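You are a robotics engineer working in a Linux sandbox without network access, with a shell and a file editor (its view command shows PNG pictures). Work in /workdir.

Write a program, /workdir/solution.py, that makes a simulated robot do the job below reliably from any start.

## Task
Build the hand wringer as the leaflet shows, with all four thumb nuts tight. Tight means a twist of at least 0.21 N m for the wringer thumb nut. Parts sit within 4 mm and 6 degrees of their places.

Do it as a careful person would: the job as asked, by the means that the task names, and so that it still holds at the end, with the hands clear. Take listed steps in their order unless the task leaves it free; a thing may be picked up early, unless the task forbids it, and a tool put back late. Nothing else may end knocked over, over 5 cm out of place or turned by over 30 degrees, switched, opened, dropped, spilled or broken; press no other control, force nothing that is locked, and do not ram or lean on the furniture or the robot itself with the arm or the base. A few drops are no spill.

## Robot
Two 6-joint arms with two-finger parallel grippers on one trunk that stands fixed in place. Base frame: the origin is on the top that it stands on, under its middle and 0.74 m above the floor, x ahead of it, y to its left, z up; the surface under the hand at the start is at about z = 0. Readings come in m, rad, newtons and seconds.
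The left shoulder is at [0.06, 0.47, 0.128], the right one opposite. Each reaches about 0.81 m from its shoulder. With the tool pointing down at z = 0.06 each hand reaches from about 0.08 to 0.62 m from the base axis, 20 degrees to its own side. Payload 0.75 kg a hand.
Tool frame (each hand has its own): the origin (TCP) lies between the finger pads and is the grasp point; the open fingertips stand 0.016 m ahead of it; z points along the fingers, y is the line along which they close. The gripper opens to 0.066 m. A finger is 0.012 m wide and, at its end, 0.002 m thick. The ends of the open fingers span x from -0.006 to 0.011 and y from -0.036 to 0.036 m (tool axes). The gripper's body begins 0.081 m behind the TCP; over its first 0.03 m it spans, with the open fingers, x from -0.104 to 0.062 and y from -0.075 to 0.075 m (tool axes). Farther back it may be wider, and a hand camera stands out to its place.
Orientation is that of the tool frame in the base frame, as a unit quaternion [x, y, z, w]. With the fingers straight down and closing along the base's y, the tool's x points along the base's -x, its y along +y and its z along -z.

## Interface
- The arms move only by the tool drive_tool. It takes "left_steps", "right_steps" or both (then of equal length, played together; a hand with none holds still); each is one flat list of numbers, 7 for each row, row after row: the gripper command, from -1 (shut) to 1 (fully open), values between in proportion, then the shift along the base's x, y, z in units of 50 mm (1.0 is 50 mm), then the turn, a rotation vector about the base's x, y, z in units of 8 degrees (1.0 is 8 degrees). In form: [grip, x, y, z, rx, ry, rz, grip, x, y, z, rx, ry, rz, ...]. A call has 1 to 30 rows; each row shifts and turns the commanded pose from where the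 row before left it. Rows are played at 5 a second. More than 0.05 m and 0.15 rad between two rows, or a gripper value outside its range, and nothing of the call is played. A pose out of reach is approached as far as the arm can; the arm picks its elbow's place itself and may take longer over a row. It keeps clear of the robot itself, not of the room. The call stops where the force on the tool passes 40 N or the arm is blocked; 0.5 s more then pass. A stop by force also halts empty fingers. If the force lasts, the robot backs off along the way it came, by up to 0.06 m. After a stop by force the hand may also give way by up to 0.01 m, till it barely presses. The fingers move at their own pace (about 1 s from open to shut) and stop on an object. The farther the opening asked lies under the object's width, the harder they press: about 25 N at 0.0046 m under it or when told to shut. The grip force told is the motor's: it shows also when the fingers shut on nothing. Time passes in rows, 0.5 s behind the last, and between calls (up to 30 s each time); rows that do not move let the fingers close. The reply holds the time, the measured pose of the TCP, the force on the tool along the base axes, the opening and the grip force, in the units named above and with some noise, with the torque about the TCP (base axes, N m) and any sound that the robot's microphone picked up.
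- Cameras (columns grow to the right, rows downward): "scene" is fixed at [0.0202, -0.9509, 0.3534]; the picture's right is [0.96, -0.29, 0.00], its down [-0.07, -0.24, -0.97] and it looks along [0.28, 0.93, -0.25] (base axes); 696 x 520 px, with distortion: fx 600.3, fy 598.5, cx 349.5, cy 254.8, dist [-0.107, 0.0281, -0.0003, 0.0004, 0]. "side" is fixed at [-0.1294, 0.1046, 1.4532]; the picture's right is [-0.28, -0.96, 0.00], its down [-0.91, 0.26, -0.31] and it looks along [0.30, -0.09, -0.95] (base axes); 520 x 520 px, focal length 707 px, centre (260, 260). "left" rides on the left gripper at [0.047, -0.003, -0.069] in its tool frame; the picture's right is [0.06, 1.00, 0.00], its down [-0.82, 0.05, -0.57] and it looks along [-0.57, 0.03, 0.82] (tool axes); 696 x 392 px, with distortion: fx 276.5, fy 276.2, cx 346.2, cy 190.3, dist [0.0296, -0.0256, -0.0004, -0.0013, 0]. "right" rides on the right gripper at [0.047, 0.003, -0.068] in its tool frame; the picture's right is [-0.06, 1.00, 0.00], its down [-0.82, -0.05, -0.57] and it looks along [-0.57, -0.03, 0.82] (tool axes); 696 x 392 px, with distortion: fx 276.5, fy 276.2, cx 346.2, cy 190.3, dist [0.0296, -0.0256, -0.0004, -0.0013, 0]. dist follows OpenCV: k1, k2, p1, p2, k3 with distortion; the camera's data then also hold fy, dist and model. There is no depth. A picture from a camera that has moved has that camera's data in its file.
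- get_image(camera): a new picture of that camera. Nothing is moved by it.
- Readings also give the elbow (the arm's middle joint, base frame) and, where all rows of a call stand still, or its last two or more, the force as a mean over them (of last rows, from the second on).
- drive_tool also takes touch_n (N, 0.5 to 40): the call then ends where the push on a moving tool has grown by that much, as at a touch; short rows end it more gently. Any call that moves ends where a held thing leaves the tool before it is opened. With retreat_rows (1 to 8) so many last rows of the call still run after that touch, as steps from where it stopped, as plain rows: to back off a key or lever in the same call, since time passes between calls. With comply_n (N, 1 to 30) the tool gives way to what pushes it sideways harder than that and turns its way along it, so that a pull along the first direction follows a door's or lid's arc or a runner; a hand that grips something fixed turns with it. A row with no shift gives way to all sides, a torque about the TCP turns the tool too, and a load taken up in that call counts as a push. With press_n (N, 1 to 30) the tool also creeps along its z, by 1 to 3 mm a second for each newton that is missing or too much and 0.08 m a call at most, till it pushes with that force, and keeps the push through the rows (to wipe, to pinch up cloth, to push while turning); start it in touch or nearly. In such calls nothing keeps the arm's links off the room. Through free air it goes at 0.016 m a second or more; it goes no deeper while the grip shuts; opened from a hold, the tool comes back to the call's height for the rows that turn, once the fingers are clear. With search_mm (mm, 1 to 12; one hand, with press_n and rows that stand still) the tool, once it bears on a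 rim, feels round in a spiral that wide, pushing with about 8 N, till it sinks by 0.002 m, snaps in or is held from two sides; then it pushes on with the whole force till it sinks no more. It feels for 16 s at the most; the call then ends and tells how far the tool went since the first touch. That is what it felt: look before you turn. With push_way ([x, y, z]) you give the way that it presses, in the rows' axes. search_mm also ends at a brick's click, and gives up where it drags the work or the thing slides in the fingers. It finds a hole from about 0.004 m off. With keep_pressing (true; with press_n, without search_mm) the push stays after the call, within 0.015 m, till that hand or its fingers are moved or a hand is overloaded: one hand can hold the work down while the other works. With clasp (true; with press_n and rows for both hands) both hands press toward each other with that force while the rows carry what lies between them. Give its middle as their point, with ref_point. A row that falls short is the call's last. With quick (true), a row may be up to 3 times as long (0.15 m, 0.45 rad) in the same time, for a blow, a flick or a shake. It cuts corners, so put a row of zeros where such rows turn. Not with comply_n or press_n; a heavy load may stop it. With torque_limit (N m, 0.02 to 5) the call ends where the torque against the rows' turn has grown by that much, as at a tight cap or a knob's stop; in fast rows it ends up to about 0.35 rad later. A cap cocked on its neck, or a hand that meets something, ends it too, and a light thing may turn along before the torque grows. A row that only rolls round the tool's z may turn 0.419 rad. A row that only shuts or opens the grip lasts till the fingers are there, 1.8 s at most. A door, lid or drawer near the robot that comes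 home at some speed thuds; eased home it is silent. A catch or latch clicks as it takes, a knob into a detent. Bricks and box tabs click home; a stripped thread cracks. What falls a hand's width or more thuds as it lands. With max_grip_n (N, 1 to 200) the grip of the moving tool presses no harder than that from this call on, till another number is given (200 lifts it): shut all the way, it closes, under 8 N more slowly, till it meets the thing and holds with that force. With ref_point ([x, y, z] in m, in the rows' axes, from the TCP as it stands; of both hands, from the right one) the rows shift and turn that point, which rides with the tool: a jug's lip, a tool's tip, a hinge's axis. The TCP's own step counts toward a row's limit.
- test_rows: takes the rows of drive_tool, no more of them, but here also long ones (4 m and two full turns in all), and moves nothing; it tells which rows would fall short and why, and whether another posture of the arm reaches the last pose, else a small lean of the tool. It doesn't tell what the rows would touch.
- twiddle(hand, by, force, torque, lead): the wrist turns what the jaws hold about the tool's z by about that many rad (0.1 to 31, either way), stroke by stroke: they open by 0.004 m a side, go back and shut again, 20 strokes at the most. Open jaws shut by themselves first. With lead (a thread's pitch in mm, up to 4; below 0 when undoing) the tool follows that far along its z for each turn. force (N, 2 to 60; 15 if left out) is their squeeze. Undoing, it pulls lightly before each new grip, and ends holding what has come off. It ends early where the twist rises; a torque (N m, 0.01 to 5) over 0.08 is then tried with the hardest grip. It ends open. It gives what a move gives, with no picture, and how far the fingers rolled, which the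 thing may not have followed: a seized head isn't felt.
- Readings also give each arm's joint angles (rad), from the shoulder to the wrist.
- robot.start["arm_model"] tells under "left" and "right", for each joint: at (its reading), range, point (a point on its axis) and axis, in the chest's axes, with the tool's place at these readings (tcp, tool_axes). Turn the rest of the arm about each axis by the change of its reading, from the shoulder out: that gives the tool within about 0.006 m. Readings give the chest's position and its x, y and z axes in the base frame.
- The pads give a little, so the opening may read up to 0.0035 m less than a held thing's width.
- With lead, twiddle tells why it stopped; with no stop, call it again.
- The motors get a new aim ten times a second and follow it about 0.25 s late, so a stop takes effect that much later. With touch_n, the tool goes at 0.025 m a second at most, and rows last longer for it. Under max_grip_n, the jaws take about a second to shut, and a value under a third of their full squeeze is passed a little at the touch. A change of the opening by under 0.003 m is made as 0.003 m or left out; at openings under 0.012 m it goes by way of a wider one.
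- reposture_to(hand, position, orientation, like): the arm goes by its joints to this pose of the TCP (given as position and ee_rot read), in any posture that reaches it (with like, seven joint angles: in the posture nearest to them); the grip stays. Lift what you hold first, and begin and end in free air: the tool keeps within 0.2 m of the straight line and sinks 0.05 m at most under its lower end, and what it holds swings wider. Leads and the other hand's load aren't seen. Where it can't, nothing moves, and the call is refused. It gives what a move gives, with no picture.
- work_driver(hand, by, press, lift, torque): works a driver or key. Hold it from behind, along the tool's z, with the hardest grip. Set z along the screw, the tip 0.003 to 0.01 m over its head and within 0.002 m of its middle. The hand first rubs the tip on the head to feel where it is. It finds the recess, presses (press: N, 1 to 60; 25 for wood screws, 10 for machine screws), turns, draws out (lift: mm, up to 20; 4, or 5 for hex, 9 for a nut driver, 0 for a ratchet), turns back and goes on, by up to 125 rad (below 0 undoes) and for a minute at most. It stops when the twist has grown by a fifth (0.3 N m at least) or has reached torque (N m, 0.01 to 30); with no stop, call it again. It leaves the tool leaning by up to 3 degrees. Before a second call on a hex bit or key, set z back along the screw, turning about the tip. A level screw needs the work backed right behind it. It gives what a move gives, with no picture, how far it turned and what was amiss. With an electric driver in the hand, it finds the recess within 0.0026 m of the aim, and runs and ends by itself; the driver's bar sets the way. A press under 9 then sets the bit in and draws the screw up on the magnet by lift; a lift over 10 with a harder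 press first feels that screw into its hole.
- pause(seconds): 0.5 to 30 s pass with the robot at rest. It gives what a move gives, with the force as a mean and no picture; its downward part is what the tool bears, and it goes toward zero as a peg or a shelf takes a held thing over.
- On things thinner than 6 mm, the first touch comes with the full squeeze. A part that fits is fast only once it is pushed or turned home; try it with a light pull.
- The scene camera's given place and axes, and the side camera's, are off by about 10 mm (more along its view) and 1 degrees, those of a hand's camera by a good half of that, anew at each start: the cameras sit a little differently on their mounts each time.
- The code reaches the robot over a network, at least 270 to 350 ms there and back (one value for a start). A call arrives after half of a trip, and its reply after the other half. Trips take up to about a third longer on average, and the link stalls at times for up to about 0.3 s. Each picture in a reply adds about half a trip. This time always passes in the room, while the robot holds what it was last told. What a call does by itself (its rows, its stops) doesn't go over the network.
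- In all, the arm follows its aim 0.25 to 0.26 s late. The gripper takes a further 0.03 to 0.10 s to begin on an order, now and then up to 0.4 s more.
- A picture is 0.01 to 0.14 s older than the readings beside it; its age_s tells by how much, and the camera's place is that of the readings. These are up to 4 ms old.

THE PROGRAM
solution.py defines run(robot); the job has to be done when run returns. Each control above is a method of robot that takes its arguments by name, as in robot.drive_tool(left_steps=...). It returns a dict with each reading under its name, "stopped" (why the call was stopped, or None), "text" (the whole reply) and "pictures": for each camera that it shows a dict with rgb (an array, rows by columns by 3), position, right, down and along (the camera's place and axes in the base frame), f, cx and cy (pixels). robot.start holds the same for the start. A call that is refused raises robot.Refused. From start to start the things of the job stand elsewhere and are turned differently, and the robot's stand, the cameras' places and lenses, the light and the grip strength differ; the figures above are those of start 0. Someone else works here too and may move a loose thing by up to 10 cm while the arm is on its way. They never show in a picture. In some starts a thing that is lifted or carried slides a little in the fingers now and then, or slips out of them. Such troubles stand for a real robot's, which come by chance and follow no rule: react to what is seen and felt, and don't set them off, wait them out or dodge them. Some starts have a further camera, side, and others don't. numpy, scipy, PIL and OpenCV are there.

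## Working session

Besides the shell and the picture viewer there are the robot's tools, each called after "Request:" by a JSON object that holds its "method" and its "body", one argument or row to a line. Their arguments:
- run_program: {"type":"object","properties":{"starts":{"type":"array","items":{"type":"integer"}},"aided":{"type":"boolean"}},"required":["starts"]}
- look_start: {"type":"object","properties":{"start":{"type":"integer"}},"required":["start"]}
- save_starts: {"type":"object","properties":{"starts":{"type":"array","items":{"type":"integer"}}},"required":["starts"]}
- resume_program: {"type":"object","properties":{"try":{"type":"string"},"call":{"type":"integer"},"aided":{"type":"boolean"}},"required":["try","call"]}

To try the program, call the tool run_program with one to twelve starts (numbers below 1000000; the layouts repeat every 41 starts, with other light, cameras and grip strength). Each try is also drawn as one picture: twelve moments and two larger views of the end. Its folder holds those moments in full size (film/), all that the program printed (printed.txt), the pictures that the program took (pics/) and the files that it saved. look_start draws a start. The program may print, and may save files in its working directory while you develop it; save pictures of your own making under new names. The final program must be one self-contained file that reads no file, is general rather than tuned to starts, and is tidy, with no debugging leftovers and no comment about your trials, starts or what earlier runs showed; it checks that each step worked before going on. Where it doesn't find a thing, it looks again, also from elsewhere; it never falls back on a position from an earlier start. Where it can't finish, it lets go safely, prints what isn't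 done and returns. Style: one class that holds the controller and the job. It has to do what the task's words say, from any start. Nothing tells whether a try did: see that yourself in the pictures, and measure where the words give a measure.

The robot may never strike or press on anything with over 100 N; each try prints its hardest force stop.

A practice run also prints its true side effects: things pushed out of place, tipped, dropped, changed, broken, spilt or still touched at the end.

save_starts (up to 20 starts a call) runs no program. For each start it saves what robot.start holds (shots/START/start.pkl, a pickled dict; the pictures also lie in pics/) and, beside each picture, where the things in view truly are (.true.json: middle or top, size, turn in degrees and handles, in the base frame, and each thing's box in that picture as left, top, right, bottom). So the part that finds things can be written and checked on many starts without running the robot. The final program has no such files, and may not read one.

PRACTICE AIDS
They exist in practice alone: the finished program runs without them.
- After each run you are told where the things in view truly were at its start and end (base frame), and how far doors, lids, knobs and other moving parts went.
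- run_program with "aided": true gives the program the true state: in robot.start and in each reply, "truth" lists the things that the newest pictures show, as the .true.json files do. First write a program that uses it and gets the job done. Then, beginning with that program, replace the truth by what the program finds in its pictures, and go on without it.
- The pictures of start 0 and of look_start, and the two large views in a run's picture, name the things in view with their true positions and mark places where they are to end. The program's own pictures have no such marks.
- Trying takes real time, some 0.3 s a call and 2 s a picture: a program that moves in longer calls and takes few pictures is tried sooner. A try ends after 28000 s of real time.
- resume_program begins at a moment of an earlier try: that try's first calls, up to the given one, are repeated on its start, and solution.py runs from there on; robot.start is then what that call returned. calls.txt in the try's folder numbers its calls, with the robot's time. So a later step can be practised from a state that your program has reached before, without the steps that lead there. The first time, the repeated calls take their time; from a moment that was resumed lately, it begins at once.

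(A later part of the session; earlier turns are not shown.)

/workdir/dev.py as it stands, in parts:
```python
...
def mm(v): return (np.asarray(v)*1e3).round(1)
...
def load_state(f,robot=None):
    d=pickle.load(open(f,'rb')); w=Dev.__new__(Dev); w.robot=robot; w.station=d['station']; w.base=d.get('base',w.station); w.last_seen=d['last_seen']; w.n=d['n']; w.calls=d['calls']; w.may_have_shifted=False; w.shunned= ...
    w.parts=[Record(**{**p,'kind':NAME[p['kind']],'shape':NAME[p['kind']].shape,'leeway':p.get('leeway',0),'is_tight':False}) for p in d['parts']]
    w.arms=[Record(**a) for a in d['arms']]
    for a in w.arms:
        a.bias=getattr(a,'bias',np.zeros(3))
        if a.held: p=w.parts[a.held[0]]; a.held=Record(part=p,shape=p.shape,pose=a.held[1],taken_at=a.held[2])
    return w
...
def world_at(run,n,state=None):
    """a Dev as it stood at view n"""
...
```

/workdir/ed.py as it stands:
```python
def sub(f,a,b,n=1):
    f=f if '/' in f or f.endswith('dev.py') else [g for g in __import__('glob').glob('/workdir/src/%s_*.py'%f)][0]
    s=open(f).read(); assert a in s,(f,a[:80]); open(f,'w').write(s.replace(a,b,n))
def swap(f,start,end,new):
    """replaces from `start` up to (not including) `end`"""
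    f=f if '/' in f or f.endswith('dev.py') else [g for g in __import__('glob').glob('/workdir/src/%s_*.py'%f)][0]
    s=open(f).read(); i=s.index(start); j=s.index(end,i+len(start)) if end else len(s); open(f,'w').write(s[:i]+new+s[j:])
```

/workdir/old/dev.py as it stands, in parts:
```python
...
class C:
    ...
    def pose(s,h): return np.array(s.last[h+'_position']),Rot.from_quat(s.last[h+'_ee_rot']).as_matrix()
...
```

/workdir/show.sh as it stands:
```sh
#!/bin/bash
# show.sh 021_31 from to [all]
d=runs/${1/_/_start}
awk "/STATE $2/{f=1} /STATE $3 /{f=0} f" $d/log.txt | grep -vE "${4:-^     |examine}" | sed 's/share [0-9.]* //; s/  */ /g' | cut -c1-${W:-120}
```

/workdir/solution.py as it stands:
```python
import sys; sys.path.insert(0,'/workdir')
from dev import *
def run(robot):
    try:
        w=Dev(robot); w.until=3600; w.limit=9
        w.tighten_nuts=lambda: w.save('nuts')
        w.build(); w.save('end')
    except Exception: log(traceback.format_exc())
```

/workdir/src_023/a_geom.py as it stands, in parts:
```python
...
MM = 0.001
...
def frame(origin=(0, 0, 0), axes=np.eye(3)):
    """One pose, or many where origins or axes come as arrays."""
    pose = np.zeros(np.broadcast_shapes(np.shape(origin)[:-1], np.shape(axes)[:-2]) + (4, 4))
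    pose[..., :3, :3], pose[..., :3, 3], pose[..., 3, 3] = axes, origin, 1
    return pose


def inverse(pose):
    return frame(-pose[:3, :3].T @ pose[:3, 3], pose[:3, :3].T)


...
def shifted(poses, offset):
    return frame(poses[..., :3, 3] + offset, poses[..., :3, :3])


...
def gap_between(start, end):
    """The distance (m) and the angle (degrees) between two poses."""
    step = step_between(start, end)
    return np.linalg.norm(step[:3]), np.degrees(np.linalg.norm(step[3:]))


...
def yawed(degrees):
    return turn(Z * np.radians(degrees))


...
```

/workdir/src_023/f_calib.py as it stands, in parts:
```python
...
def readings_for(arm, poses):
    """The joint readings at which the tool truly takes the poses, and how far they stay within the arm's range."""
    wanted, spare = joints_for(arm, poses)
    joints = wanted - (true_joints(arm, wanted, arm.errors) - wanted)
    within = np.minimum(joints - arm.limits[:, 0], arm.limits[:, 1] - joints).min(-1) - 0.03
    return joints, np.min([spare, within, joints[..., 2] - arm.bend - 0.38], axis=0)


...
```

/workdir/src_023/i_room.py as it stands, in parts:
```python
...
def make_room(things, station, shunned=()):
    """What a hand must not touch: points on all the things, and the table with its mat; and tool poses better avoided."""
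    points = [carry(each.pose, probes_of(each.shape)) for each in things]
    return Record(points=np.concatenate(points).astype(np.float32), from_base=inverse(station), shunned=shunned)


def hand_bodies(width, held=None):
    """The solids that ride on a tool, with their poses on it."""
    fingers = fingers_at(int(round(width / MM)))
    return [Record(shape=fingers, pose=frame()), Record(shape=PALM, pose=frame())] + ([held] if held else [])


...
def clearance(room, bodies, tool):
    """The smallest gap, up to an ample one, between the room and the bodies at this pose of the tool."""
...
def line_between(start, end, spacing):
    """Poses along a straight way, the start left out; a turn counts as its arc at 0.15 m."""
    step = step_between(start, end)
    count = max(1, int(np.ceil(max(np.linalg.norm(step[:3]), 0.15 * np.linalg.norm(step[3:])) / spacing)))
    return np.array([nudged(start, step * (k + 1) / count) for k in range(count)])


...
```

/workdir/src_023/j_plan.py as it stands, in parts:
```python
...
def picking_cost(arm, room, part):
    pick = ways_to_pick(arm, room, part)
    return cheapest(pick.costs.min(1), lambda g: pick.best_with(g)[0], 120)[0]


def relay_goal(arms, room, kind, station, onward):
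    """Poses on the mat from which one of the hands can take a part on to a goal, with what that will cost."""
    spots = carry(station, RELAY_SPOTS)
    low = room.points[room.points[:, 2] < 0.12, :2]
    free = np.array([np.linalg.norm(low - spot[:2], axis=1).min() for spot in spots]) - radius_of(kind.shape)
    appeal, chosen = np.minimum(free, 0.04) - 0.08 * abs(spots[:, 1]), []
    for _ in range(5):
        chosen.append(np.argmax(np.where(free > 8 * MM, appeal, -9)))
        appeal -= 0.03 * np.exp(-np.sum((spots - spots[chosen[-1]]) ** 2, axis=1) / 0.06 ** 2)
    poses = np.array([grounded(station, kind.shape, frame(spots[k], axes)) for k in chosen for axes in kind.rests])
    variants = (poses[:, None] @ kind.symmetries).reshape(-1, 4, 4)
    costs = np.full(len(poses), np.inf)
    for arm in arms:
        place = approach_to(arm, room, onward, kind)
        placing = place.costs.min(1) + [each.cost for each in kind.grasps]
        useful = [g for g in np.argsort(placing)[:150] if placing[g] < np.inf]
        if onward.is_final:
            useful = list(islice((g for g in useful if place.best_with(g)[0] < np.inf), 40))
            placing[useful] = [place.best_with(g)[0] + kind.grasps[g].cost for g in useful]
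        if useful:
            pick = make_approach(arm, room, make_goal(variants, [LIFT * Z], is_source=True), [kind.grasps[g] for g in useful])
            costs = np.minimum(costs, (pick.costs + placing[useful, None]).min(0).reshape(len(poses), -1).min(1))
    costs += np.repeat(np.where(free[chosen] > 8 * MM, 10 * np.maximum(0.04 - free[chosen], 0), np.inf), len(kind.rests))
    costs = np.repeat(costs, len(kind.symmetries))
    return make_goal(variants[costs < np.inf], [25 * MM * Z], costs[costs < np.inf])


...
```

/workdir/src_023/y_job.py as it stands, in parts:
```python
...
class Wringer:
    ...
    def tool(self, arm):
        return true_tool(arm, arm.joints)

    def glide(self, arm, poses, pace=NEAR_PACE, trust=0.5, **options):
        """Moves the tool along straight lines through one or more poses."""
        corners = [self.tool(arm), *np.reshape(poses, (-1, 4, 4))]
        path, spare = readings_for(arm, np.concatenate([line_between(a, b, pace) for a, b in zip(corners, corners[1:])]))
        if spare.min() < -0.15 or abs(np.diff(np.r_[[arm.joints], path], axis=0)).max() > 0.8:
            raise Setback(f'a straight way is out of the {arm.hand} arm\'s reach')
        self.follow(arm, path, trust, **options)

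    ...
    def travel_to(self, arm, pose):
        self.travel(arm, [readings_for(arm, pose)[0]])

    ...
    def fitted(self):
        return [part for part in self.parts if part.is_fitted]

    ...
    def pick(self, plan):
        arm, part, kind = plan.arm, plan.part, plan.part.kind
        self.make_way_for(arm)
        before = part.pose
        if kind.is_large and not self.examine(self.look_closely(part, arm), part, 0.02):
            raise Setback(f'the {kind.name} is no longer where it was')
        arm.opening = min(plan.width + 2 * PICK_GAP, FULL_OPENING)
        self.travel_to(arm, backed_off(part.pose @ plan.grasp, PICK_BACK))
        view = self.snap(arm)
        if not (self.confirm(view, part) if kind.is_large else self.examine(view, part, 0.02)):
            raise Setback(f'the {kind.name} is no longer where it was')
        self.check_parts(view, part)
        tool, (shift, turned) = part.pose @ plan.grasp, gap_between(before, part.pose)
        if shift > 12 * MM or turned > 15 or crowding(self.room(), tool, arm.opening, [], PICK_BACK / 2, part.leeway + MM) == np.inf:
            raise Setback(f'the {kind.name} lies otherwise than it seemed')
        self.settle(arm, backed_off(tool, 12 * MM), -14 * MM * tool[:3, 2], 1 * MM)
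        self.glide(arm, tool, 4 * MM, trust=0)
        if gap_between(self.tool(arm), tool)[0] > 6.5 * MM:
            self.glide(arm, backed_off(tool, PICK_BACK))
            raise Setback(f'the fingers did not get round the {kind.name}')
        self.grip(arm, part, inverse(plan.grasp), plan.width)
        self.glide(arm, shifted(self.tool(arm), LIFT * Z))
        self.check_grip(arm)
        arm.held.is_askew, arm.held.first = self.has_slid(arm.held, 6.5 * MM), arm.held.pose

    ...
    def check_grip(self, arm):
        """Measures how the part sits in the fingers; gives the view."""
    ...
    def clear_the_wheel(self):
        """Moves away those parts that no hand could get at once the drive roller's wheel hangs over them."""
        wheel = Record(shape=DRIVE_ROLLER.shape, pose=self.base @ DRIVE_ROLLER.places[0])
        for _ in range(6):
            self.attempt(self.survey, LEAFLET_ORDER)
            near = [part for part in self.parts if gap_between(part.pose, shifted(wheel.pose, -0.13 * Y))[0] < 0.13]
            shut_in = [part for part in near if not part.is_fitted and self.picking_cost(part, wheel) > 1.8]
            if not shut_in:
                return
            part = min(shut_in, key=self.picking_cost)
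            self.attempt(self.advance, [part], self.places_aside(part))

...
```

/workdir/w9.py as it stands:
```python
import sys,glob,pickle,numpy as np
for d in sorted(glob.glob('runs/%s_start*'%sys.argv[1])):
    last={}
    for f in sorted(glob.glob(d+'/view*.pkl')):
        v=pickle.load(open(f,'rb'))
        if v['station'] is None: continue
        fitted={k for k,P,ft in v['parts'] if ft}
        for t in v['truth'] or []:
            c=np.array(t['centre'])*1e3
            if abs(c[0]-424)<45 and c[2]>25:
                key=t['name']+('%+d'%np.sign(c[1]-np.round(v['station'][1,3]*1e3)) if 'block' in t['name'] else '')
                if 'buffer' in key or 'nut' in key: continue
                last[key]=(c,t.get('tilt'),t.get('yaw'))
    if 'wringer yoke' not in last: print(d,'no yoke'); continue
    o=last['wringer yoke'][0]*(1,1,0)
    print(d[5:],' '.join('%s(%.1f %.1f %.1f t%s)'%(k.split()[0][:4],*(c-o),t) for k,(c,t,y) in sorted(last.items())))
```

View /tmp/o.png

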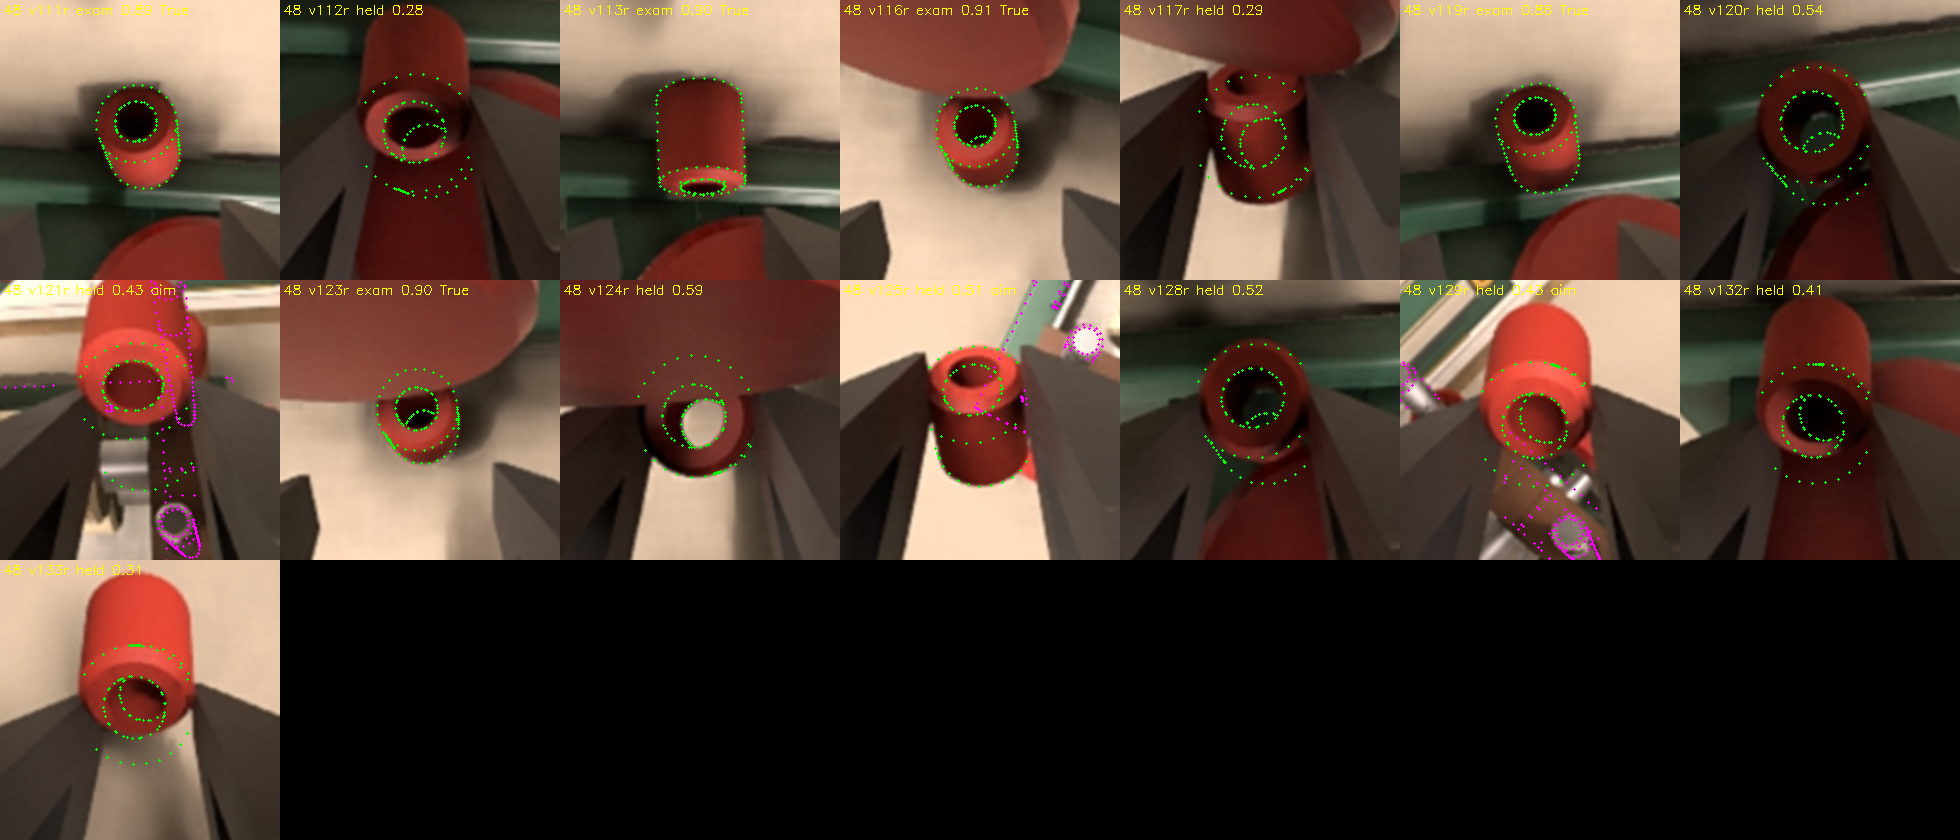

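```bash
cd /workdir && for a in "023_49 rubber0 rubber2" "023_50 rubber1 rubber2" "023_50 rubber3 yoke0" "023_44 rubber1 rubber2"; do echo "== $a"; ./show.sh $a 'err|view|crept|File|~~|return|Trace|examine|open [1-9]' | cut -c1-130 | head -60; done
```

```text
== 023_49 rubber0 rubber2
STATE rubber0 call 261 t 638 cpu 69
 plan rubber buffer left cost 1.36 [ 292.1 -143.6 18.9] up [-0. 0. 1.] lean 30 w18 cpu 2.0
 l open 0.0 -> w16.5 f5.0
 grip v72l 0.88 [1. 0.1 1.4] [-0.4 0.2 -0.3] T[-2.8 0.2 1.2] t2
 grip v73l 0.87 [ 0. -0. 0.1] [0.1 0.1 0.1] T[-2.4 0.6 0.7] t1
 aim v73 [-0.1 0.2 0.8] [-0. -0.3 0.1] lean 30 off [-0.5 -0.5 -1.1]
 entry [-1.1 -1.3 -0.7] [-0.1 -0.3 -0. ]
 grip v74l 0.81 [ 0.6 -0. -1.4] [0.3 1.3 0.2] T[-3.2 0.7 1.1] t2
 grip v75l 0.83 [ 0.1 0. -0.2] [-0.1 -0.3 -0.1] T[-2.6 0.7 0.9] t2
 grip v76l 0.90 [ 0.2 -0. -0.2] [ 0. -0.2 0. ] T[-2.9 1.2 1.4] t1
 grip v77l 0.84 [ 1.7 0. -2.5] [-0.7 -7.5 -0.4] T[-1.9 1.7 0.5] t7
 grip v78l 0.80 [ 0.8 0. -1.3] [ 0.4 -0.2 0.3] T[-2.8 1.5 -1. ] t7
 entered False [-0.4 -4.6 21.8] [ 6.7 -1.7 -0.2] calls 19
 lowered False [-0.4 -4.6 61.4] [ 6.7 -1.7 -0.2]
 grip v79l 0.76 [ 0. -0. -0.1] [0.2 0.2 0.2] T[-2.6 0.7 -1.4] t1
 aim v79 [-0.3 0.2 0.4] [-0.2 -0.3 0.1] lean 37 off [ 0.7 0.4 -0. ]
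 SETBACK the rubber buffer has shifted too far in the fingers
 l open 0.0 -> w16.5 f5.1
 plan rubber buffer left cost 1.34 [ 290.9 -142.6 18.8] up [-0. 0. 1.] lean 30 w18 cpu 1.9
 l open 0.0 -> w15.5 f3.7
 grip v82l 0.85 [0.4 0.1 0.4] [-0.1 -0.1 -0.1] T[-1.8 0.4 0.4] t1
 grip v83l 0.79 [ 0.1 -0. 0. ] [-0.2 -0.3 -0.1] T[-3.1 1.2 -0.7] t0
 aim v83 [-0.1 0.3 0.6] [-0.1 -0.3 -0. ] lean 30 off [ 2.3 2.9 -2.6]
 entry [-0.1 -0.5 0.8] [-0. -0.1 -0.2]
 grip v84l 0.77 [ 1.1 0. -0.9] [0.4 3. 0.2] T[-3.4 0.7 -2.1] t1
 grip v85l 0.78 same T[-3.4 0.4 -1.9] t2
 grip v86l 0.70 [ 0.1 -0. -0.1] [-0.2 0.1 -0.1] T[-4.2 0.1 -1.9] t3
 entered True [ 1.1 -0.2 1.8] [-0.4 -0.2 0.1] calls 6
 lowered True [ 0.5 -0.4 1.5] [ 0. -0.4 0.1]
 inplace v87 True 0.89 [-0.4 -0. 0.4] [-0. -0.2 0. ] T[-2.9 1.1 0.2] t0
STATE rubber1 call 336 t 805 cpu 77
 plan rubber buffer right cost 2.19 [ 512. -387.7 18.7] up [-0. 0. 1.] lean 45 w18 cpu 2.5
 r open 0.0 -> w16.8 f3.1
 grip v89r 0.87 [ 0.3 -0.2 0.4] [0.1 0.2 0.1] T[-1.6 1.6 0.1] t0
 grip v90r 0.86 [-0. 0. 0.2] [ 0.2 -0. 0.2] T[-3.1 1.7 -1.3] t0
 aim v90 [ 0.5 -0.7 1. ] [-0.3 0.1 0.1] lean 45 off [-0.8 18.3 1.9]
 entry [-1. 1.6 0. ] [ 0. 0.1 -0.1]
 grip v91r 0.88 [ 0. -0. 0.2] [-0.2 0.3 -0.2] T[-3.2 1.1 -0.6] t1
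 grip v92r 0.83 [ 0.5 -0. -0.9] [-0.3 -9.1 -0.3] T[-3.8 1.9 0.6] t8
 grip v93r 0.80 [ 0.1 -0. -0. ] [ 0.1 -1.7 0.1] T[-4.1 1.1 1.2] t1
 grip v94r 0.77 [ 1.2 0.1 -1.9] [0.1 2.1 0.2] T[-3.3 1.8 -1.4] t3
 grip v95r 0.74 [ 0.4 0.1 -0.9] [-0. -4.7 -0. ] T[-2.9 2.5 -2.1] t5
 entered False [-0.4 -0.4 1.8] [-4.6 0.8 -0.2] calls 28
 lowered False [-0.4 -0.4 41.4] [-4.6 0.8 -0.2]
 grip v96r 0.79 [ 0.1 -0.1 0.5] [-0. 4.4 -0. ] T[-3.6 2.2 -2.1] t4
 aim v96 [ 0. -0.2 -0.5] [-0.1 -0. 0. ] lean 53 off [ 9.6 28.6 -3.2]
 entry [ 0.4 -0.6 0. ] [ 0. -0.1 0. ]
 grip v97r 0.71 [ 0. 0.1 -0.5] [ 0.1 -9.1 0.1] T[-2.9 2.5 -1.5] t9
 entered False [ 0. 0.8 19.6] [-8. 2.1 0. ] calls 3
 lowered False [ 0. 0.8 59.2] [-8. 2.1 0. ]
 grip v98r 0.72 same T[-3.8 2.7 -1.3] t1
 aim v98 [ 0.6 -1.4 1. ] [ 0.1 0.1 -0. ] lean 63 off [ 2. -0.7 0.9]
 SETBACK the rubber buffer has shifted too far in the fingers
 r open 0.0 -> w16.5 f3.4
 plan rubber buffer right cost 2.30 [ 516.9 -392.7 18.7] up [0. 0. 1.] lean 45 w18 cpu 1.5
 r open 0.0 -> w15.2 f3.9
 grip v101r 0.89 [ 0.4 -0.2 0.6] [-0. 0.5 -0. ] T[-2. 1.7 0.5] t0
 grip v102r 0.85 [-0.1 0. 0.2] [ 0.1 -0.2 0.1] T[-3.9 1.9 -0. ] t0
 aim v102 [ 1. -0.7 0.7] [-0.2 0.2 0.1] lean 45 off [14. 8.1 -1.4]
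 entry [ 1.1 0. -0.4] [-0.3 -0. 0. ]
== 023_50 rubber1 rubber2
STATE rubber1 call 288 t 679 cpu 77
 plan rubber buffer right cost 3.60 [ 280. -276.2 18.7] up [-0. -0. 1.] lean 0 w18 cpu 3.0
 r open 0.0 -> w16.4 f4.8
 grip v84r 0.75 [-0.3 -0.4 -0.2] [0.1 0.6 0. ] T[ 0.5 -0.8 0.7] t0
 relay to [271.7 -9.4 18.8] up [0. 0. 1.] lean 0
 grip v85r 0.74 same T[ 1.6 -1.4 -0. ] t1
 plan rubber buffer left cost 0.53 [271.6 -9.7 19.2] up [-0. -0. 1.] lean 0 w18 cpu 0.5
 l open 0.0 -> w15.2 f5.3
 grip v88l 0.76 [-1.9 0.3 2.3] [-0.1 1.6 -0. ] T[0.5 0.8 2.5] t0
 grip v89l 0.73 [-0. 0.1 -0. ] [-0.4 0.1 0. ] T[ 0.7 -0.3 2.9] t2
 aim v89 [ 0.3 0.2 -1.2] [-0.3 0.1 0.1] lean 2 off [12.1 -9.1 -1.3]
 entry [0.4 0. 0.7] [ 0. -0.2 0.1]
 grip v90l 0.65 [ 0.2 -0.2 -0.3] [ 0.2 -0.4 -0. ] T[ 0.4 -0.3 1.8] t4
 grip v91l 0.67 [ 1. 0.2 -5.3] [ 0.2 1.4 -0. ] T[ 1.5 -1.2 0.6] t1
 grip v92l 0.63 [ 0.1 -0. -0.1] [ 0.8 0.2 -0. ] T[ 1.9 -1.4 0.5] t2
 entered False [ 1.7 3.2 19.3] [0.8 2.4 0. ] calls 11
 lowered False [ 1.7 3.2 58.9] [0.8 2.4 0. ]
 grip v93l 0.66 [-0. 0.1 -0. ] [ 0.1 -0.4 -0. ] T[ 2. -1.7 0.9] t2
 aim v93 [-0.2 0.7 -0.3] [-0.4 -0.1 0. ] lean 2 off [ 9.8 -10.7 -0.3]
 SETBACK the rubber buffer has shifted too far in the fingers
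 l open 0.0 -> w16.4 f5.3
 plan rubber buffer left cost 0.58 [272.4 -10.3 18.8] up [-0. 0. 1.] lean 0 w18 cpu 0.6
 l open 0.0 -> w15.5 f3.9
 grip v96l 0.77 [-1.3 0.3 2. ] [-0.3 1.3 -0. ] T[ 1.5 -0. 2.2] t0
 grip v97l 0.77 [ 0.1 -0. -0. ] [-0.1 0.3 -0. ] T[ 0.8 -1.8 1.9] t2
 aim v97 [ 0.4 0.2 -1.6] [-0.2 0. 0.1] lean 1 off [17. 0.5 0.7]
 entry [-0. -0.1 -0.5] [ 0.2 -0.3 0. ]
 grip v98l 0.64 [ 0.1 -0. -0.3] [ 0.1 -0.3 -0. ] T[ 0.5 -1.9 1.1] t2
 grip v99l 0.63 [ 0.2 -0. -0.2] [ 0.2 0.3 -0. ] T[ 0.6 -1.8 1.7] t1
 grip v100l 0.64 [ 1. -0. -1.7] [-0.3 -1. 0. ] T[ 1.8 -2. 0.2] t1
 entered True [-0.4 -0.2 2. ] [ 0.5 -0.9 -0.1] calls 6
 lowered True [-0.1 -0.1 2. ] [-0.1 0.2 -0. ]
 inplace v101 True 0.79 [ 0.1 -0.1 0.5] [-0.2 -0.2 -0. ] T[ 1.8 -2.3 0.2] t0
== 023_50 rubber3 yoke0
STATE rubber3 call 389 t 878 cpu 88
 plan rubber buffer right cost 0.73 [ 246.3 -345. 18.7] up [-0. -0. 1.] lean 15 w18 cpu 0.6
 r open 0.0 -> w16.7 f3.0
 grip v110r 0.78 [-0.4 -0.4 -0.7] [0. 0. 0.] T[ 0.8 -0.7 0.4] t0
 grip v111r 0.82 [ 0.2 0.1 -0.3] [-0. -0.4 -0. ] T[ 0.6 -0.6 -0.8] t1
 aim v111 [ 0.5 0.4 -0.2] [0.2 0.2 0.1] lean 16 off [-14.3 -4.9 -0.6]
 entry [0.1 0.2 0. ] [-0.1 0.2 0.1]
 grip v112r 0.65 [ 0.2 -0. -0.2] [0. 0.8 0. ] T[ 0.3 -1.6 -0. ] t0
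 grip v113r 0.66 [ 0.3 -0.1 -0. ] [0.3 0.1 0.1] T[ 1.1 -0.9 -0.8] t0
 grip v114r 0.53 [-9.1 -0.2 2.1] [ -0. -26.4 -0.2] T[8.6 0.9 7.9] t1
 grip v115r 0.49 [ 0.8 -0.2 0.5] [-0.7 1.7 -0.6] T[8.2 0.2 7.4] t0
 entered False [-7.5 -3.4 16.5] [-7.4 23.5 0.1] calls 8
 lowered False [-7.5 -3.4 56.1] [-7.4 23.5 0.1]
 grip v116r 0.45 [ 0.1 0. -0. ] [0.6 0.3 0.5] T[ 3.6 -0.6 9.1] t25
 aim v116 [0.5 0.6 1.5] [-0.1 0.2 0.1] lean 39 off [0.5 1.7 2.4]
 SETBACK the rubber buffer has shifted too far in the fingers
 r open 0.0 -> w16.4 f2.7
 plan rubber buffer right cost 0.72 [ 246.6 -345. 19. ] up [-0. 0. 1.] lean 15 w18 cpu 0.6
 r open 0.0 -> w16.1 f2.0
 grip v119r 0.84 [-0.2 -0.3 -0.1] [-0. 0.1 -0. ] T[ 0.9 -0.2 -0.2] t0
 grip v120r 0.79 [ 0. 0. -0.1] [ 0.1 -0.1 0. ] T[ 1.1 -1.1 0.6] t1
 aim v120 [-0.4 0.6 0.4] [0.1 0.1 0.1] lean 15 off [ 0.1 -15.4 -0.9]
 entry [1. 0.8 1.4] [0.3 0. 0.1]
 grip v121r 0.61 [ 0.3 0.1 -0.2] [0. 0.1 0. ] T[ 1. -0.6 0.3] t1
 grip v122r 0.65 [ 0.2 -0. -0.2] [-0. -0.1 -0. ] T[ 1.7 -1.5 -0.4] t1
 grip v123r 0.66 [ 0.1 0. -0.2] [0. 0.1 0. ] T[ 1.8 -0.8 -0.2] t1
 grip v124r 0.62 [ 0.1 -0.1 -0.1] [0.1 0.4 0. ] T[ 1.2 -1.2 -0.2] t0
 grip v125r 0.66 [ 0.2 0.1 -0.1] [-0.3 0.2 -0.1] T[ 0.9 -1.5 -0.5] t0
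 grip v126r 0.61 [-0.1 -0.1 -0.1] [ 0.3 -0.1 0.1] T[ 1.4 -1.6 -0.2] t0
 entered True [ 0.4 -0.6 0.4] [-0.1 0.2 0.5] calls 24
 lowered True [0.1 0.1 0.5] [ 0.2 -0.1 -0.1]
 inplace v127 True 0.80 [-0.2 -0. 0.6] [-0.1 0.1 -0. ] T[ 1.1 -0.6 0.2] t0
== 023_44 rubber1 rubber2
STATE rubber1 call 334 t 805 cpu 118
 plan rubber buffer right cost 2.18 [ 338.2 -379.8 18.6] up [-0. 0. 1.] lean 45 w18 cpu 2.1
 r open 0.0 -> w15.8 f3.5
 grip v101r 0.83 [ 0.1 -0.3 -0.3] [-0. 0.3 -0. ] T[ 6.7 -1.3 0.9] t1
 grip v102r 0.82 [ 0.1 0. -0.2] [0. 0.1 0. ] T[ 3.6 -1.4 -0. ] t0
 aim v102 [ 0.9 -0.8 1.4] [-0. 0.2 -0.1] lean 45 off [10.4 12.7 -2.3]
 entry [-0.2 0.4 -0. ] [ 0.2 0.1 -0.1]
 grip v103r 0.78 [ 1.7 -0.1 -3. ] [ 0.1 -0.4 0.1] T[ 3.6 -2. 0.3] t0
 grip v104r 0.76 [ 0.1 0. -0.2] [0.1 0. 0.1] T[ 3.6 -1.7 -0.2] t0
 grip v105r 0.74 [ 1.1 0.2 -2.1] [ 0.1 -3.1 0. ] T[ 4. -0.9 -1.2] t3
 entered False [ 0.3 1. 20.4] [-2. 2. 0.5] calls 11
 lowered False [ 0.3 1. 60. ] [-2. 2. 0.5]
 grip v106r 0.76 same T[ 3.9 -1.4 -2.1] t0
 aim v106 [ 0.9 -0.7 0.7] [ 0.1 -0.1 -0.1] lean 48 off [ 9.1 11.6 2.6]
 SETBACK the rubber buffer has shifted too far in the fingers
 r open 0.0 -> w16.6 f5.2
 plan rubber buffer right cost 2.52 [ 340.9 -378.9 18.7] up [ 0. -0. 1.] lean 45 w18 cpu 2.2
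 r open 0.0 -> w15.5 f3.5
 grip v109r 0.85 [ 0.3 -0.3 -0.1] [ 0.1 -0.1 0.1] T[ 7.1 -1.3 0.4] t0
 grip v110r 0.86 [-0.9 0.1 0.1] [-0. 0.6 -0. ] T[ 4.6 -1.9 -0.8] t1
 aim v110 [ 0.6 -0.6 1.5] [-0.1 0. 0.1] lean 44 off [ 2.3 15.9 5.1]
 entry [ 0.2 -0.2 0.5] [0.2 0. 0.3]
 grip v111r 0.72 [ 0.1 0.1 -0.2] [-0.3 -0.4 -0.3] T[ 4.4 -1.5 -1.7] t1
 grip v112r 0.53 [ 0.1 -0. 0.1] [ 0.1 -1.1 0.1] T[ 4.8 -2.3 -0.9] t9
 grip v113r 0.55 [-0. 0.1 0.1] [-0.1 0.5 -0.1] T[ 4.4 -3.1 -1.2] t6
 grip v114r 0.71 [-0.4 -0. -1.5] [ 0.1 -6.5 0.2] T[ 4.3 -1.6 -1.6] t6
 grip v115r 0.75 [-0. -0.1 -0. ] [ 0.1 -0.2 0.2] T[ 4.9 -1.5 -1.4] t0
 grip v116r 0.73 [-0.2 0.1 -2. ] [ 0.2 -0.7 0.2] T[ 5.1 -1.9 -1.1] t1
 entered True [0.2 0.9 1.2] [-0.5 0.5 0.2] calls 17
 lowered True [-0.4 0.1 0.7] [ 0. -0.1 0.1]
 inplace v117 True 0.72 [-0.3 -0.6 0.5] [-0.3 0.2 0. ] T[ 5. -2.8 0.2] t0
```

```bash
cd /workdir && for a in "023_45 drive0 tall0" "023_45 pressure0 short0"; do echo "== $a"; ./show.sh $a 'err|view|crept|File|~~|return|Trace|examine|open [1-9]' | cut -c1-130 | head -50; done; python w9.py 023 2>/dev/null | cut -c1-200 | tail -14
```

```text
== 023_45 drive0 tall0
STATE drive0 call 100 t 272 cpu 73
 plan drive roller left cost 2.22 [328.6 234.6 50.6] up [ 0. -0. 1.] lean 23 w40 cpu 0.1
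 confirm v42 drive roller True 0.27 [0. 0. 0.] [0. 0. 0.]
 l open 0.0 -> w38.9 f31.4
 grip v43l 0.70 [-0.4 0.3 -1.1] [-0. 0.7 -0.1] T[-3.7 4.7 -0.6] t11
 grip v44l 0.69 [-0. 0. -0.1] [-0. -0. -0.] T[-2.9 5.3 -1.3] t56
 SETBACK the base of the wringer does not show where it was
 l open 0.0 -> w38.9 f31.1
NOTE base [0.0.0.][0.0.0.]
 plan drive roller left cost 3.02 [329.6 235.1 49.9] up [ 0.01 -0. 1. ] lean 23 w40 cpu 0.1
 confirm v48 drive roller True 0.26 [0. 0. 0.] [0. 0. 0.]
 l open 0.0 -> w38.9 f31.3
 grip v49l 0.71 [-0. 0.4 -0.8] [-0. 0.5 -0.1] T[-4.1 6.3 -0.9] t11
 grip v50l 0.69 [-0. 0. -0.1] [0. 0.1 0. ] T[-2.7 5.4 -0.8] t56
 aim v50 [ 0.8 1.5 -0.1] [ 0. -0.1 0.1] lean 49 off [-2. -4.3 -2.5]
 entry [ 1. -0.2 -0.2] [ 0.2 0.1 -0. ]
 grip v51l 0.73 [-0. -0. -0.2] [0. 0.6 0.1] T[-2.7 5.4 -1.5] t57
 lowered True [1.9 0.2 2.4] [ 0.2 -0.8 0.5]
 inplace v52 True 0.69 [-0.2 -0.7 -0.7] [-0.4 0. -0.2] T[ 0.3 5.1 -0.2] t11
== 023_45 pressure0 short0
STATE pressure0 call 219 t 551 cpu 89
 plan pressure roller left cost 1.68 [247.2 234.5 50.5] up [0. 0. 1.] lean 30 w40 cpu 0.2
 confirm v70 pressure roller True 0.19 [0. 0. 0.] [0. 0. 0.]
 l open 0.0 -> w38.7 f31.0
 grip v71l 0.70 [-0.1 0.4 -2.5] [ 0.1 -0.1 -0.1] T[-3.5 5.5 -1.6] t11
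 grip v72l 0.76 same T[-0.1 6.5 -1.3] t4
 aim v72 [ 1. 0.4 -0.4] [ 0.1 0. -0.3] lean 33 off [-25.8 -16.3 15. ]
 entry [-0. -0.2 1. ] [-0.2 0.1 0.1]
 grip v73l 0.71 [0.2 0.1 0.1] [-0.1 -2.1 0.1] T[ 0.1 6.5 -1.2] t5
 lowered False [ 1. -2. 5.3] [ 1.4 -0.7 0.2]
 grip v74l 0.76 [-0. -0.1 0.1] [-0. 0.5 0. ] T[-1.1 6.3 -2. ] t5
 aim v74 [ 1.6 -0.3 -1.1] [-0. 0.1 -0.1] lean 35 off [ -4.8 -30.2 -0.3]
 entry [-0.7 0.2 0.3] [ 0.2 -0.2 0. ]
 grip v75l 0.69 [ 0. 0.2 -0.8] [ 0. -1.4 -0. ] T[-0.2 6.4 -2.5] t6
 lowered False [ 0.8 -0.9 11.4] [ 0.2 -1. 0.3]
 grip v76l 0.80 [-0.1 -0.2 0.9] [-0. 1.1 0.1] T[-0.9 6.2 -2.3] t5
 aim v76 [ 1.3 0.2 -1. ] [-0. 0.1 -0. ] lean 35 off [ -4. -30.1 -0.1]
 entry [0.8 1.1 4. ] [-0.1 -0.1 0.3]
 grip v77l 0.70 [ 0.2 0.1 -0.2] [-0.2 -3.5 0.4] T[-0.1 6.4 -2.2] t5
 lowered False [ 1.1 -2.4 10.9] [ 2.6 -1.1 0.1]
 SETBACK the pressure roller does not go into its place
 l open 0.0 -> w38.7 f30.8
NOTE base [0.0.0.][0.0.0.]
 plan pressure roller left cost 2.30 [250.1 234.1 50. ] up [-0. -0. 1.] lean 15 w40 cpu 0.4
 confirm v81 pressure roller True 0.30 [0. 0. 0.] [0. 0. 0.]
 l open 0.0 -> w38.7 f31.5
 grip v82l 0.78 [-0.1 0.4 -2.4] [-0.1 -0.3 0.3] T[-3.1 6.9 -1.9] t12
 grip v83l 0.89 [ 0. -0. -0.1] [ 0. 0.1 -0. ] T[-0.4 5. -1.6] t42
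 aim v83 [ 0.9 -0.2 0.1] [-0. 0.3 -0.2] lean 33 off [-55.5 -29.9 -6.6]
 entry [0.5 0.7 0.7] [ 0.1 0. -0.1]
 grip v84l 0.77 [ 0. 0. -0.1] [ 0. -0.4 -0.1] T[-0.4 4.3 -1.3] t42
 lowered True [ 1. -0. 1.] [0. 0.1 0.5]
 inplace v85 True 0.65 [ 0.6 -0.7 0.1] [-0.1 0. -0.2] T[ 1.1 5.1 -0.3] t26
023_start41 drip(-1.0 -1.0 32.0 t0) driv(0.0 -15.0 64.0 t34) pres(0.0 -2.0 105.0 t11) shor(0.0 97.0 116.0 t0) shor(-1.0 -99.0 116.0 t0) tall(0.0 98.0 85.0 t0) tall(0.0 -99.0 85.0 t0) wrin(0.0 0.0 156.
023_start42 drip(3.0 2.0 32.0 t0) driv(1.0 -14.0 64.0 t11) pres(2.0 -1.0 105.0 t11) shor(2.0 98.0 116.0 t0) shor(2.0 -98.0 116.0 t0) tall(2.0 99.0 85.0 t0) tall(2.0 -99.0 85.0 t0) wrin(0.0 0.0 156.0 t
023_start43 drip(-1.0 1.0 32.0 t0) driv(0.0 -12.0 64.0 t34) pres(0.0 2.0 105.0 t11) shor(0.0 99.0 116.0 t0) shor(0.0 -97.0 116.0 t0) tall(-1.0 99.0 85.0 t0) tall(0.0 -97.0 85.0 t0) wrin(0.0 0.0 156.0 
023_start44 drip(-1.0 3.0 32.0 t0) driv(0.0 -13.0 64.0 t34) pres(0.0 0.0 105.0 t11) shor(0.0 99.0 116.0 t0) shor(0.0 -97.0 116.0 t0) tall(0.0 99.0 85.0 t0) tall(0.0 -98.0 85.0 t0) wrin(0.0 0.0 156.0 t
023_start45 drip(-1.0 2.0 32.0 t0) driv(1.0 -14.0 64.0 t11) pres(1.0 -1.0 105.0 t34) shor(1.0 99.0 116.0 t0) shor(1.0 -99.0 116.0 t0) tall(1.0 98.0 85.0 t0) tall(1.0 -99.0 85.0 t0) wrin(0.0 0.0 156.0 
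023_start46 drip(0.0 1.0 32.0 t0) driv(2.0 -13.0 64.0 t34) pres(2.0 -1.0 105.0 t11) shor(2.0 99.0 116.0 t0) shor(2.0 -98.0 116.0 t0) tall(2.0 99.0 85.0 t0) tall(2.0 -98.0 85.0 t0) wrin(0.0 0.0 156.0 t
023_start47 drip(2.0 -1.0 32.0 t0) driv(0.0 -13.0 64.0 t11) pres(0.0 0.0 105.0 t11) shor(0.0 99.0 116.0 t0) shor(-1.0 -98.0 116.0 t0) tall(0.0 99.0 85.0 t0) tall(-1.0 -98.0 85.0 t0) wrin(0.0 0.0 156.0
runs/023_start48 no yoke
023_start49 drip(2.0 0.0 32.0 t0) driv(0.0 -13.0 64.0 t11) pres(0.0 0.0 105.0 t11) shor(1.0 99.0 116.0 t0) shor(1.0 -98.0 116.0 t0) tall(0.0 99.0 85.0 t0) tall(0.0 -98.0 85.0 t0) wrin(0.0 0.0 156.0 t0
023_start50 drip(0.0 1.0 32.0 t0) driv(0.0 -15.0 64.0 t11) pres(1.0 -2.0 105.0 t11) shor(0.0 98.0 116.0 t0) shor(1.0 -100.0 116.0 t0) tall(0.0 98.0 85.0 t0) tall(1.0 -100.0 85.0 t0) wrin(0.0 0.0 156.0
023_start51 drip(-2.0 3.0 32.0 t0) driv(0.0 -13.0 64.0 t48) pres(0.0 0.0 105.0 t11) shor(0.0 99.0 116.0 t0) shor(-1.0 -98.0 116.0 t0) tall(0.0 99.0 85.0 t0) tall(-1.0 -98.0 85.0 t0) wrin(0.0 0.0 156.0
023_start52 drip(2.0 1.0 32.0 t0) driv(1.0 -14.0 64.0 t34) pres(1.0 -1.0 105.0 t11) shor(1.0 98.0 116.0 t0) shor(1.0 -98.0 116.0 t0) tall(1.0 98.0 85.0 t0) tall(1.0 -98.0 85.0 t0) wrin(0.0 0.0 156.0 t
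```

```bash
cd /workdir && python - <<'E'
from ed import *
sub('j','''def relay_goal(arms''','''def is_under(things, station, part):
    """Whether a part would meet one of some things if it were lifted straight up."""
    room = make_room(things, station)
    return min(clearance(room, [part], frame(height * Z)) for height in np.arange(10, 50, 6) * MM) < 3 * MM


def way_up(arm, room, tool, sideways):
    """Poses that lift a laden hand off the ground, by way of the freest side if it is to go some way sideways first."""
    def least_gap(way):
        poses = np.concatenate([line_between(a, b, 5 * MM) for a, b in zip(way[1:], way[2:])])
        return (readings_for(arm, way)[1].min() > 0, min(clearance(room, hand_bodies(arm.width, arm.held), each) for each in poses))

    sides = [sideways * yawed(yaw) @ X for yaw in range(0, 360, 30 if sideways else 360)]
    return max((shifted(tool, np.array([1 * MM * Z, 5 * MM * Z, side + 5 * MM * Z, side + LIFT * Z])) for side in sides), key=least_gap)


def relay_goal(arms''')
sub('y','''        self.glide(arm, shifted(self.tool(arm), LIFT * Z))
        self.check_grip(arm)
        arm.held.is_askew''','''        self.glide(arm, arm.held.way_up[-1 - 2 * is_covered:])
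        self.check_grip(arm)
        arm.held.is_askew''')
E
grep -n "taken_at" src/*.py dev.py *.py | sort -u; sed -n 1,92p src/a_geom.py
```

```text
dev.py:109:               arms=[{**vars(a),'held':a.held and ([p is a.held.part for p in self.parts].index(True),a.held.pose,a.held.taken_at)} for a in self.arms])
dev.py:119:        if a.held: p=w.parts[a.held[0]]; a.held=Record(part=p,shape=p.shape,pose=a.held[1],taken_at=a.held[2])
e1.py:158:sub('y',"pose = shifted(arm.held.taken_at, 2 * MM * Z)","pose = shifted(arm.held.taken_at, 1 * MM * Z)")
e1.py:67:sub('y',"""        arm.held = Record(part=part, shape=part.shape, pose=nudged(meant, lying * (1, 0, 1, 0, 1, 0)), taken_at=self.tool(arm))
e1.py:69:                          taken_at=self.tool(arm))
src/y_job.py:410:                          taken_at=self.tool(arm))
src/y_job.py:718:                pose = shifted(arm.held.taken_at, 1 * MM * Z)
"""Builds the hand wringer with two arms, guided by the cameras on the hands."""
from collections import Counter
from contextlib import contextmanager
from functools import cache
from itertools import islice, product
from types import SimpleNamespace as Record

import cv2
import numpy as np
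from scipy.optimize import least_squares
from scipy.spatial.transform import Rotation

MM = 0.001
X, Y, Z = np.eye(3)
MAT_TOP = 9 * MM
MOVING_JOINTS = [0, 1, 3, 4, 5, 6]


# ---------------------------------------------------------------- rigid motions

def turn(rotvec):
    return cv2.Rodrigues(np.asarray(rotvec, float))[0]


def rotvec_of(matrix):
    return Rotation.from_matrix(matrix[..., :3, :3]).as_rotvec()


def frame(origin=(0, 0, 0), axes=np.eye(3)):
    """One pose, or many where origins or axes come as arrays."""
    pose = np.zeros(np.broadcast_shapes(np.shape(origin)[:-1], np.shape(axes)[:-2]) + (4, 4))
    pose[..., :3, :3], pose[..., :3, 3], pose[..., 3, 3] = axes, origin, 1
    return pose


def inverse(pose):
    return frame(-pose[:3, :3].T @ pose[:3, 3], pose[:3, :3].T)


def carry(pose, points):
    return np.asarray(points) @ pose[:3, :3].T + pose[:3, 3]


def nudged(pose, step):
    """The pose shifted by step[:3] and turned about its own origin by step[3:], both in the outer axes."""
    return frame(pose[:3, 3] + step[:3], turn(step[3:]) @ pose[:3, :3])


def shifted(poses, offset):
    return frame(poses[..., :3, 3] + offset, poses[..., :3, :3])


def backed_off(tools, distance):
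    return shifted(tools, -distance * tools[..., :3, 2])


def step_between(start, end):
    return np.concatenate([end[..., :3, 3] - start[..., :3, 3],
                           rotvec_of(end[..., :3, :3] @ np.swapaxes(start[..., :3, :3], -1, -2))], -1)


def gap_between(start, end):
    """The distance (m) and the angle (degrees) between two poses."""
    step = step_between(start, end)
    return np.linalg.norm(step[:3]), np.degrees(np.linalg.norm(step[3:]))


def unit(vector):
    return vector / (np.linalg.norm(vector, axis=-1, keepdims=True) + 1e-12)


def ramp(values, low, high):
    return np.clip((values - low) / (high - low), 0, 1)


def yawed(degrees):
    return turn(Z * np.radians(degrees))


def heading(vector):
    return np.degrees(np.arctan2(vector[1], vector[0]))


def angle_between(a, b):
    return np.degrees(np.arccos(np.clip(unit(a) @ unit(b), -1, 1)))


def swing(a, b):
    """The smallest rotation that takes direction a to direction b."""
    return turn(unit(np.cross(a, b)) * np.radians(angle_between(a, b)))
```

```bash
cd /workdir && python - <<'E'
from ed import *
swap('j','def way_up(arm','def relay_goal(arms','''def way_up(arm, room, tool, is_covered):
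    """Poses that lift a laden hand off the ground; where something hangs over its part, by way of the freest side."""
    def least_gap(way):
        poses = np.concatenate([line_between(a, b, 5 * MM) for a, b in zip(way, way[1:])])
        return readings_for(arm, way)[1].min() > 0, min(clearance(room, hand_bodies(arm.width, arm.held), each) for each in poses)

    sides = [30 * MM * yawed(yaw) @ X for yaw in range(0, 360, 30)]
    ways = [shifted(tool, np.array([5 * MM * Z, side + 5 * MM * Z, side + LIFT * Z])) for side in sides]
    return max(ways, key=least_gap) if is_covered else [shifted(tool, LIFT * Z)]


''')
sub('y','''        self.glide(arm, arm.held.way_up[-1 - 2 * is_covered:])
''','''        self.glide(arm, arm.held.way_up)
''')
sub('y','''                          taken_at=self.tool(arm))
''','''                          taken_at=self.tool(arm))
        arm.held.way_up = way_up(arm, self.room(), self.tool(arm), bool(self.fitted()) and is_under(self.fitted(), self.station, part))
''')
sub('y','''                pose = shifted(arm.held.taken_at, 1 * MM * Z)
                if gap_between(self.tool(arm), pose)[0] > LIFT:
                    self.travel_to(arm, shifted(pose, LIFT * Z))
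                self.glide(arm, pose, 5 * MM, trust=0)
''','''                way = [shifted(arm.held.taken_at, 1 * MM * Z)]
                if gap_between(self.tool(arm), way[0])[0] > LIFT:
                    way = [*arm.held.way_up[::-1], *way]
                    self.travel_to(arm, way[0])
                self.glide(arm, way, 5 * MM, trust=0)
''')
sub('y','''            shut_in = [part for part in near if not part.is_fitted and self.picking_cost(part, wheel) > 1.8]
''','''            shut_in = [part for part in near if not part.is_fitted
                       and (is_under([wheel], self.station, part) or self.picking_cost(part, wheel) > 1.8)]
''')
sub('y','''"""Moves away those parts that no hand could get at once the drive roller's wheel hangs over them."""''','''"""Moves away those parts that could not be got at or lifted once the drive roller's wheel hangs over them."""''')
E
cat > /tmp/n2.py <<'E'
import sys; sys.path.insert(0,'/workdir')
from dev import *
for n in (112,117,124):
    w,A,v=world_at('023_48',n)
    p=A.held.part; T=p.pose@inverse(A.held.pose)
    print(mm(p.pose[:3,3]),is_under(w.fitted(),w.station,p))
    t=time.process_time(); W=way_up(A,w.room(),T,True); print([mm((x-T)[:3,3]) for x in W],[round(1e3*clearance(w.room(),hand_bodies(A.width,A.held),x),1) for x in W],time.process_time()-t)
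import glob
for f in sorted(glob.glob('runs/023_*/state_drive0.pkl')):
    w=load_state(f); wheel=Record(shape=DRIVE_ROLLER.shape,pose=w.base@DRIVE_ROLLER.places[0])
    print(f,[(p.kind.name,mm(p.pose[:3,3])) for p in w.parts if not p.is_fitted and is_under([wheel],w.station,p)])
E
python /tmp/n2.py; rm -f log.txt fits.pkl
```

```text
[ 436.5 -144.2   17. ] True
[array([0., 0., 5.]), array([-26., -15.,   5.]), array([-26., -15.,  35.])] [np.float64(2.6), np.float64(2.6), np.float64(8.7)] 0.25170373600000007
[ 431.5 -140.2   18.9] True
[array([0., 0., 5.]), array([ 15., -26.,   5.]), array([ 15., -26.,  35.])] [np.float64(-0.3), np.float64(4.9), 15.0] 0.2655575160000001
[ 429.1 -137.9   19. ] True
[array([0., 0., 5.]), array([ 15., -26.,   5.]), array([ 15., -26.,  35.])] [np.float64(-3.3), np.float64(5.2), 15.0] 0.28471653099999994
runs/023_start41/state_drive0.pkl []
runs/023_start42/state_drive0.pkl []
runs/023_start43/state_drive0.pkl []
runs/023_start44/state_drive0.pkl []
runs/023_start45/state_drive0.pkl []
runs/023_start46/state_drive0.pkl []
runs/023_start47/state_drive0.pkl []
runs/023_start48/state_drive0.pkl [('rubber buffer', array([ 437.4, -145. ,   18.7])), ('tall bearing block', array([ 505.7, -457.8,   10.1]))]
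runs/023_start49/state_drive0.pkl []
runs/023_start50/state_drive0.pkl []
runs/023_start51/state_drive0.pkl []
runs/023_start52/state_drive0.pkl []
```

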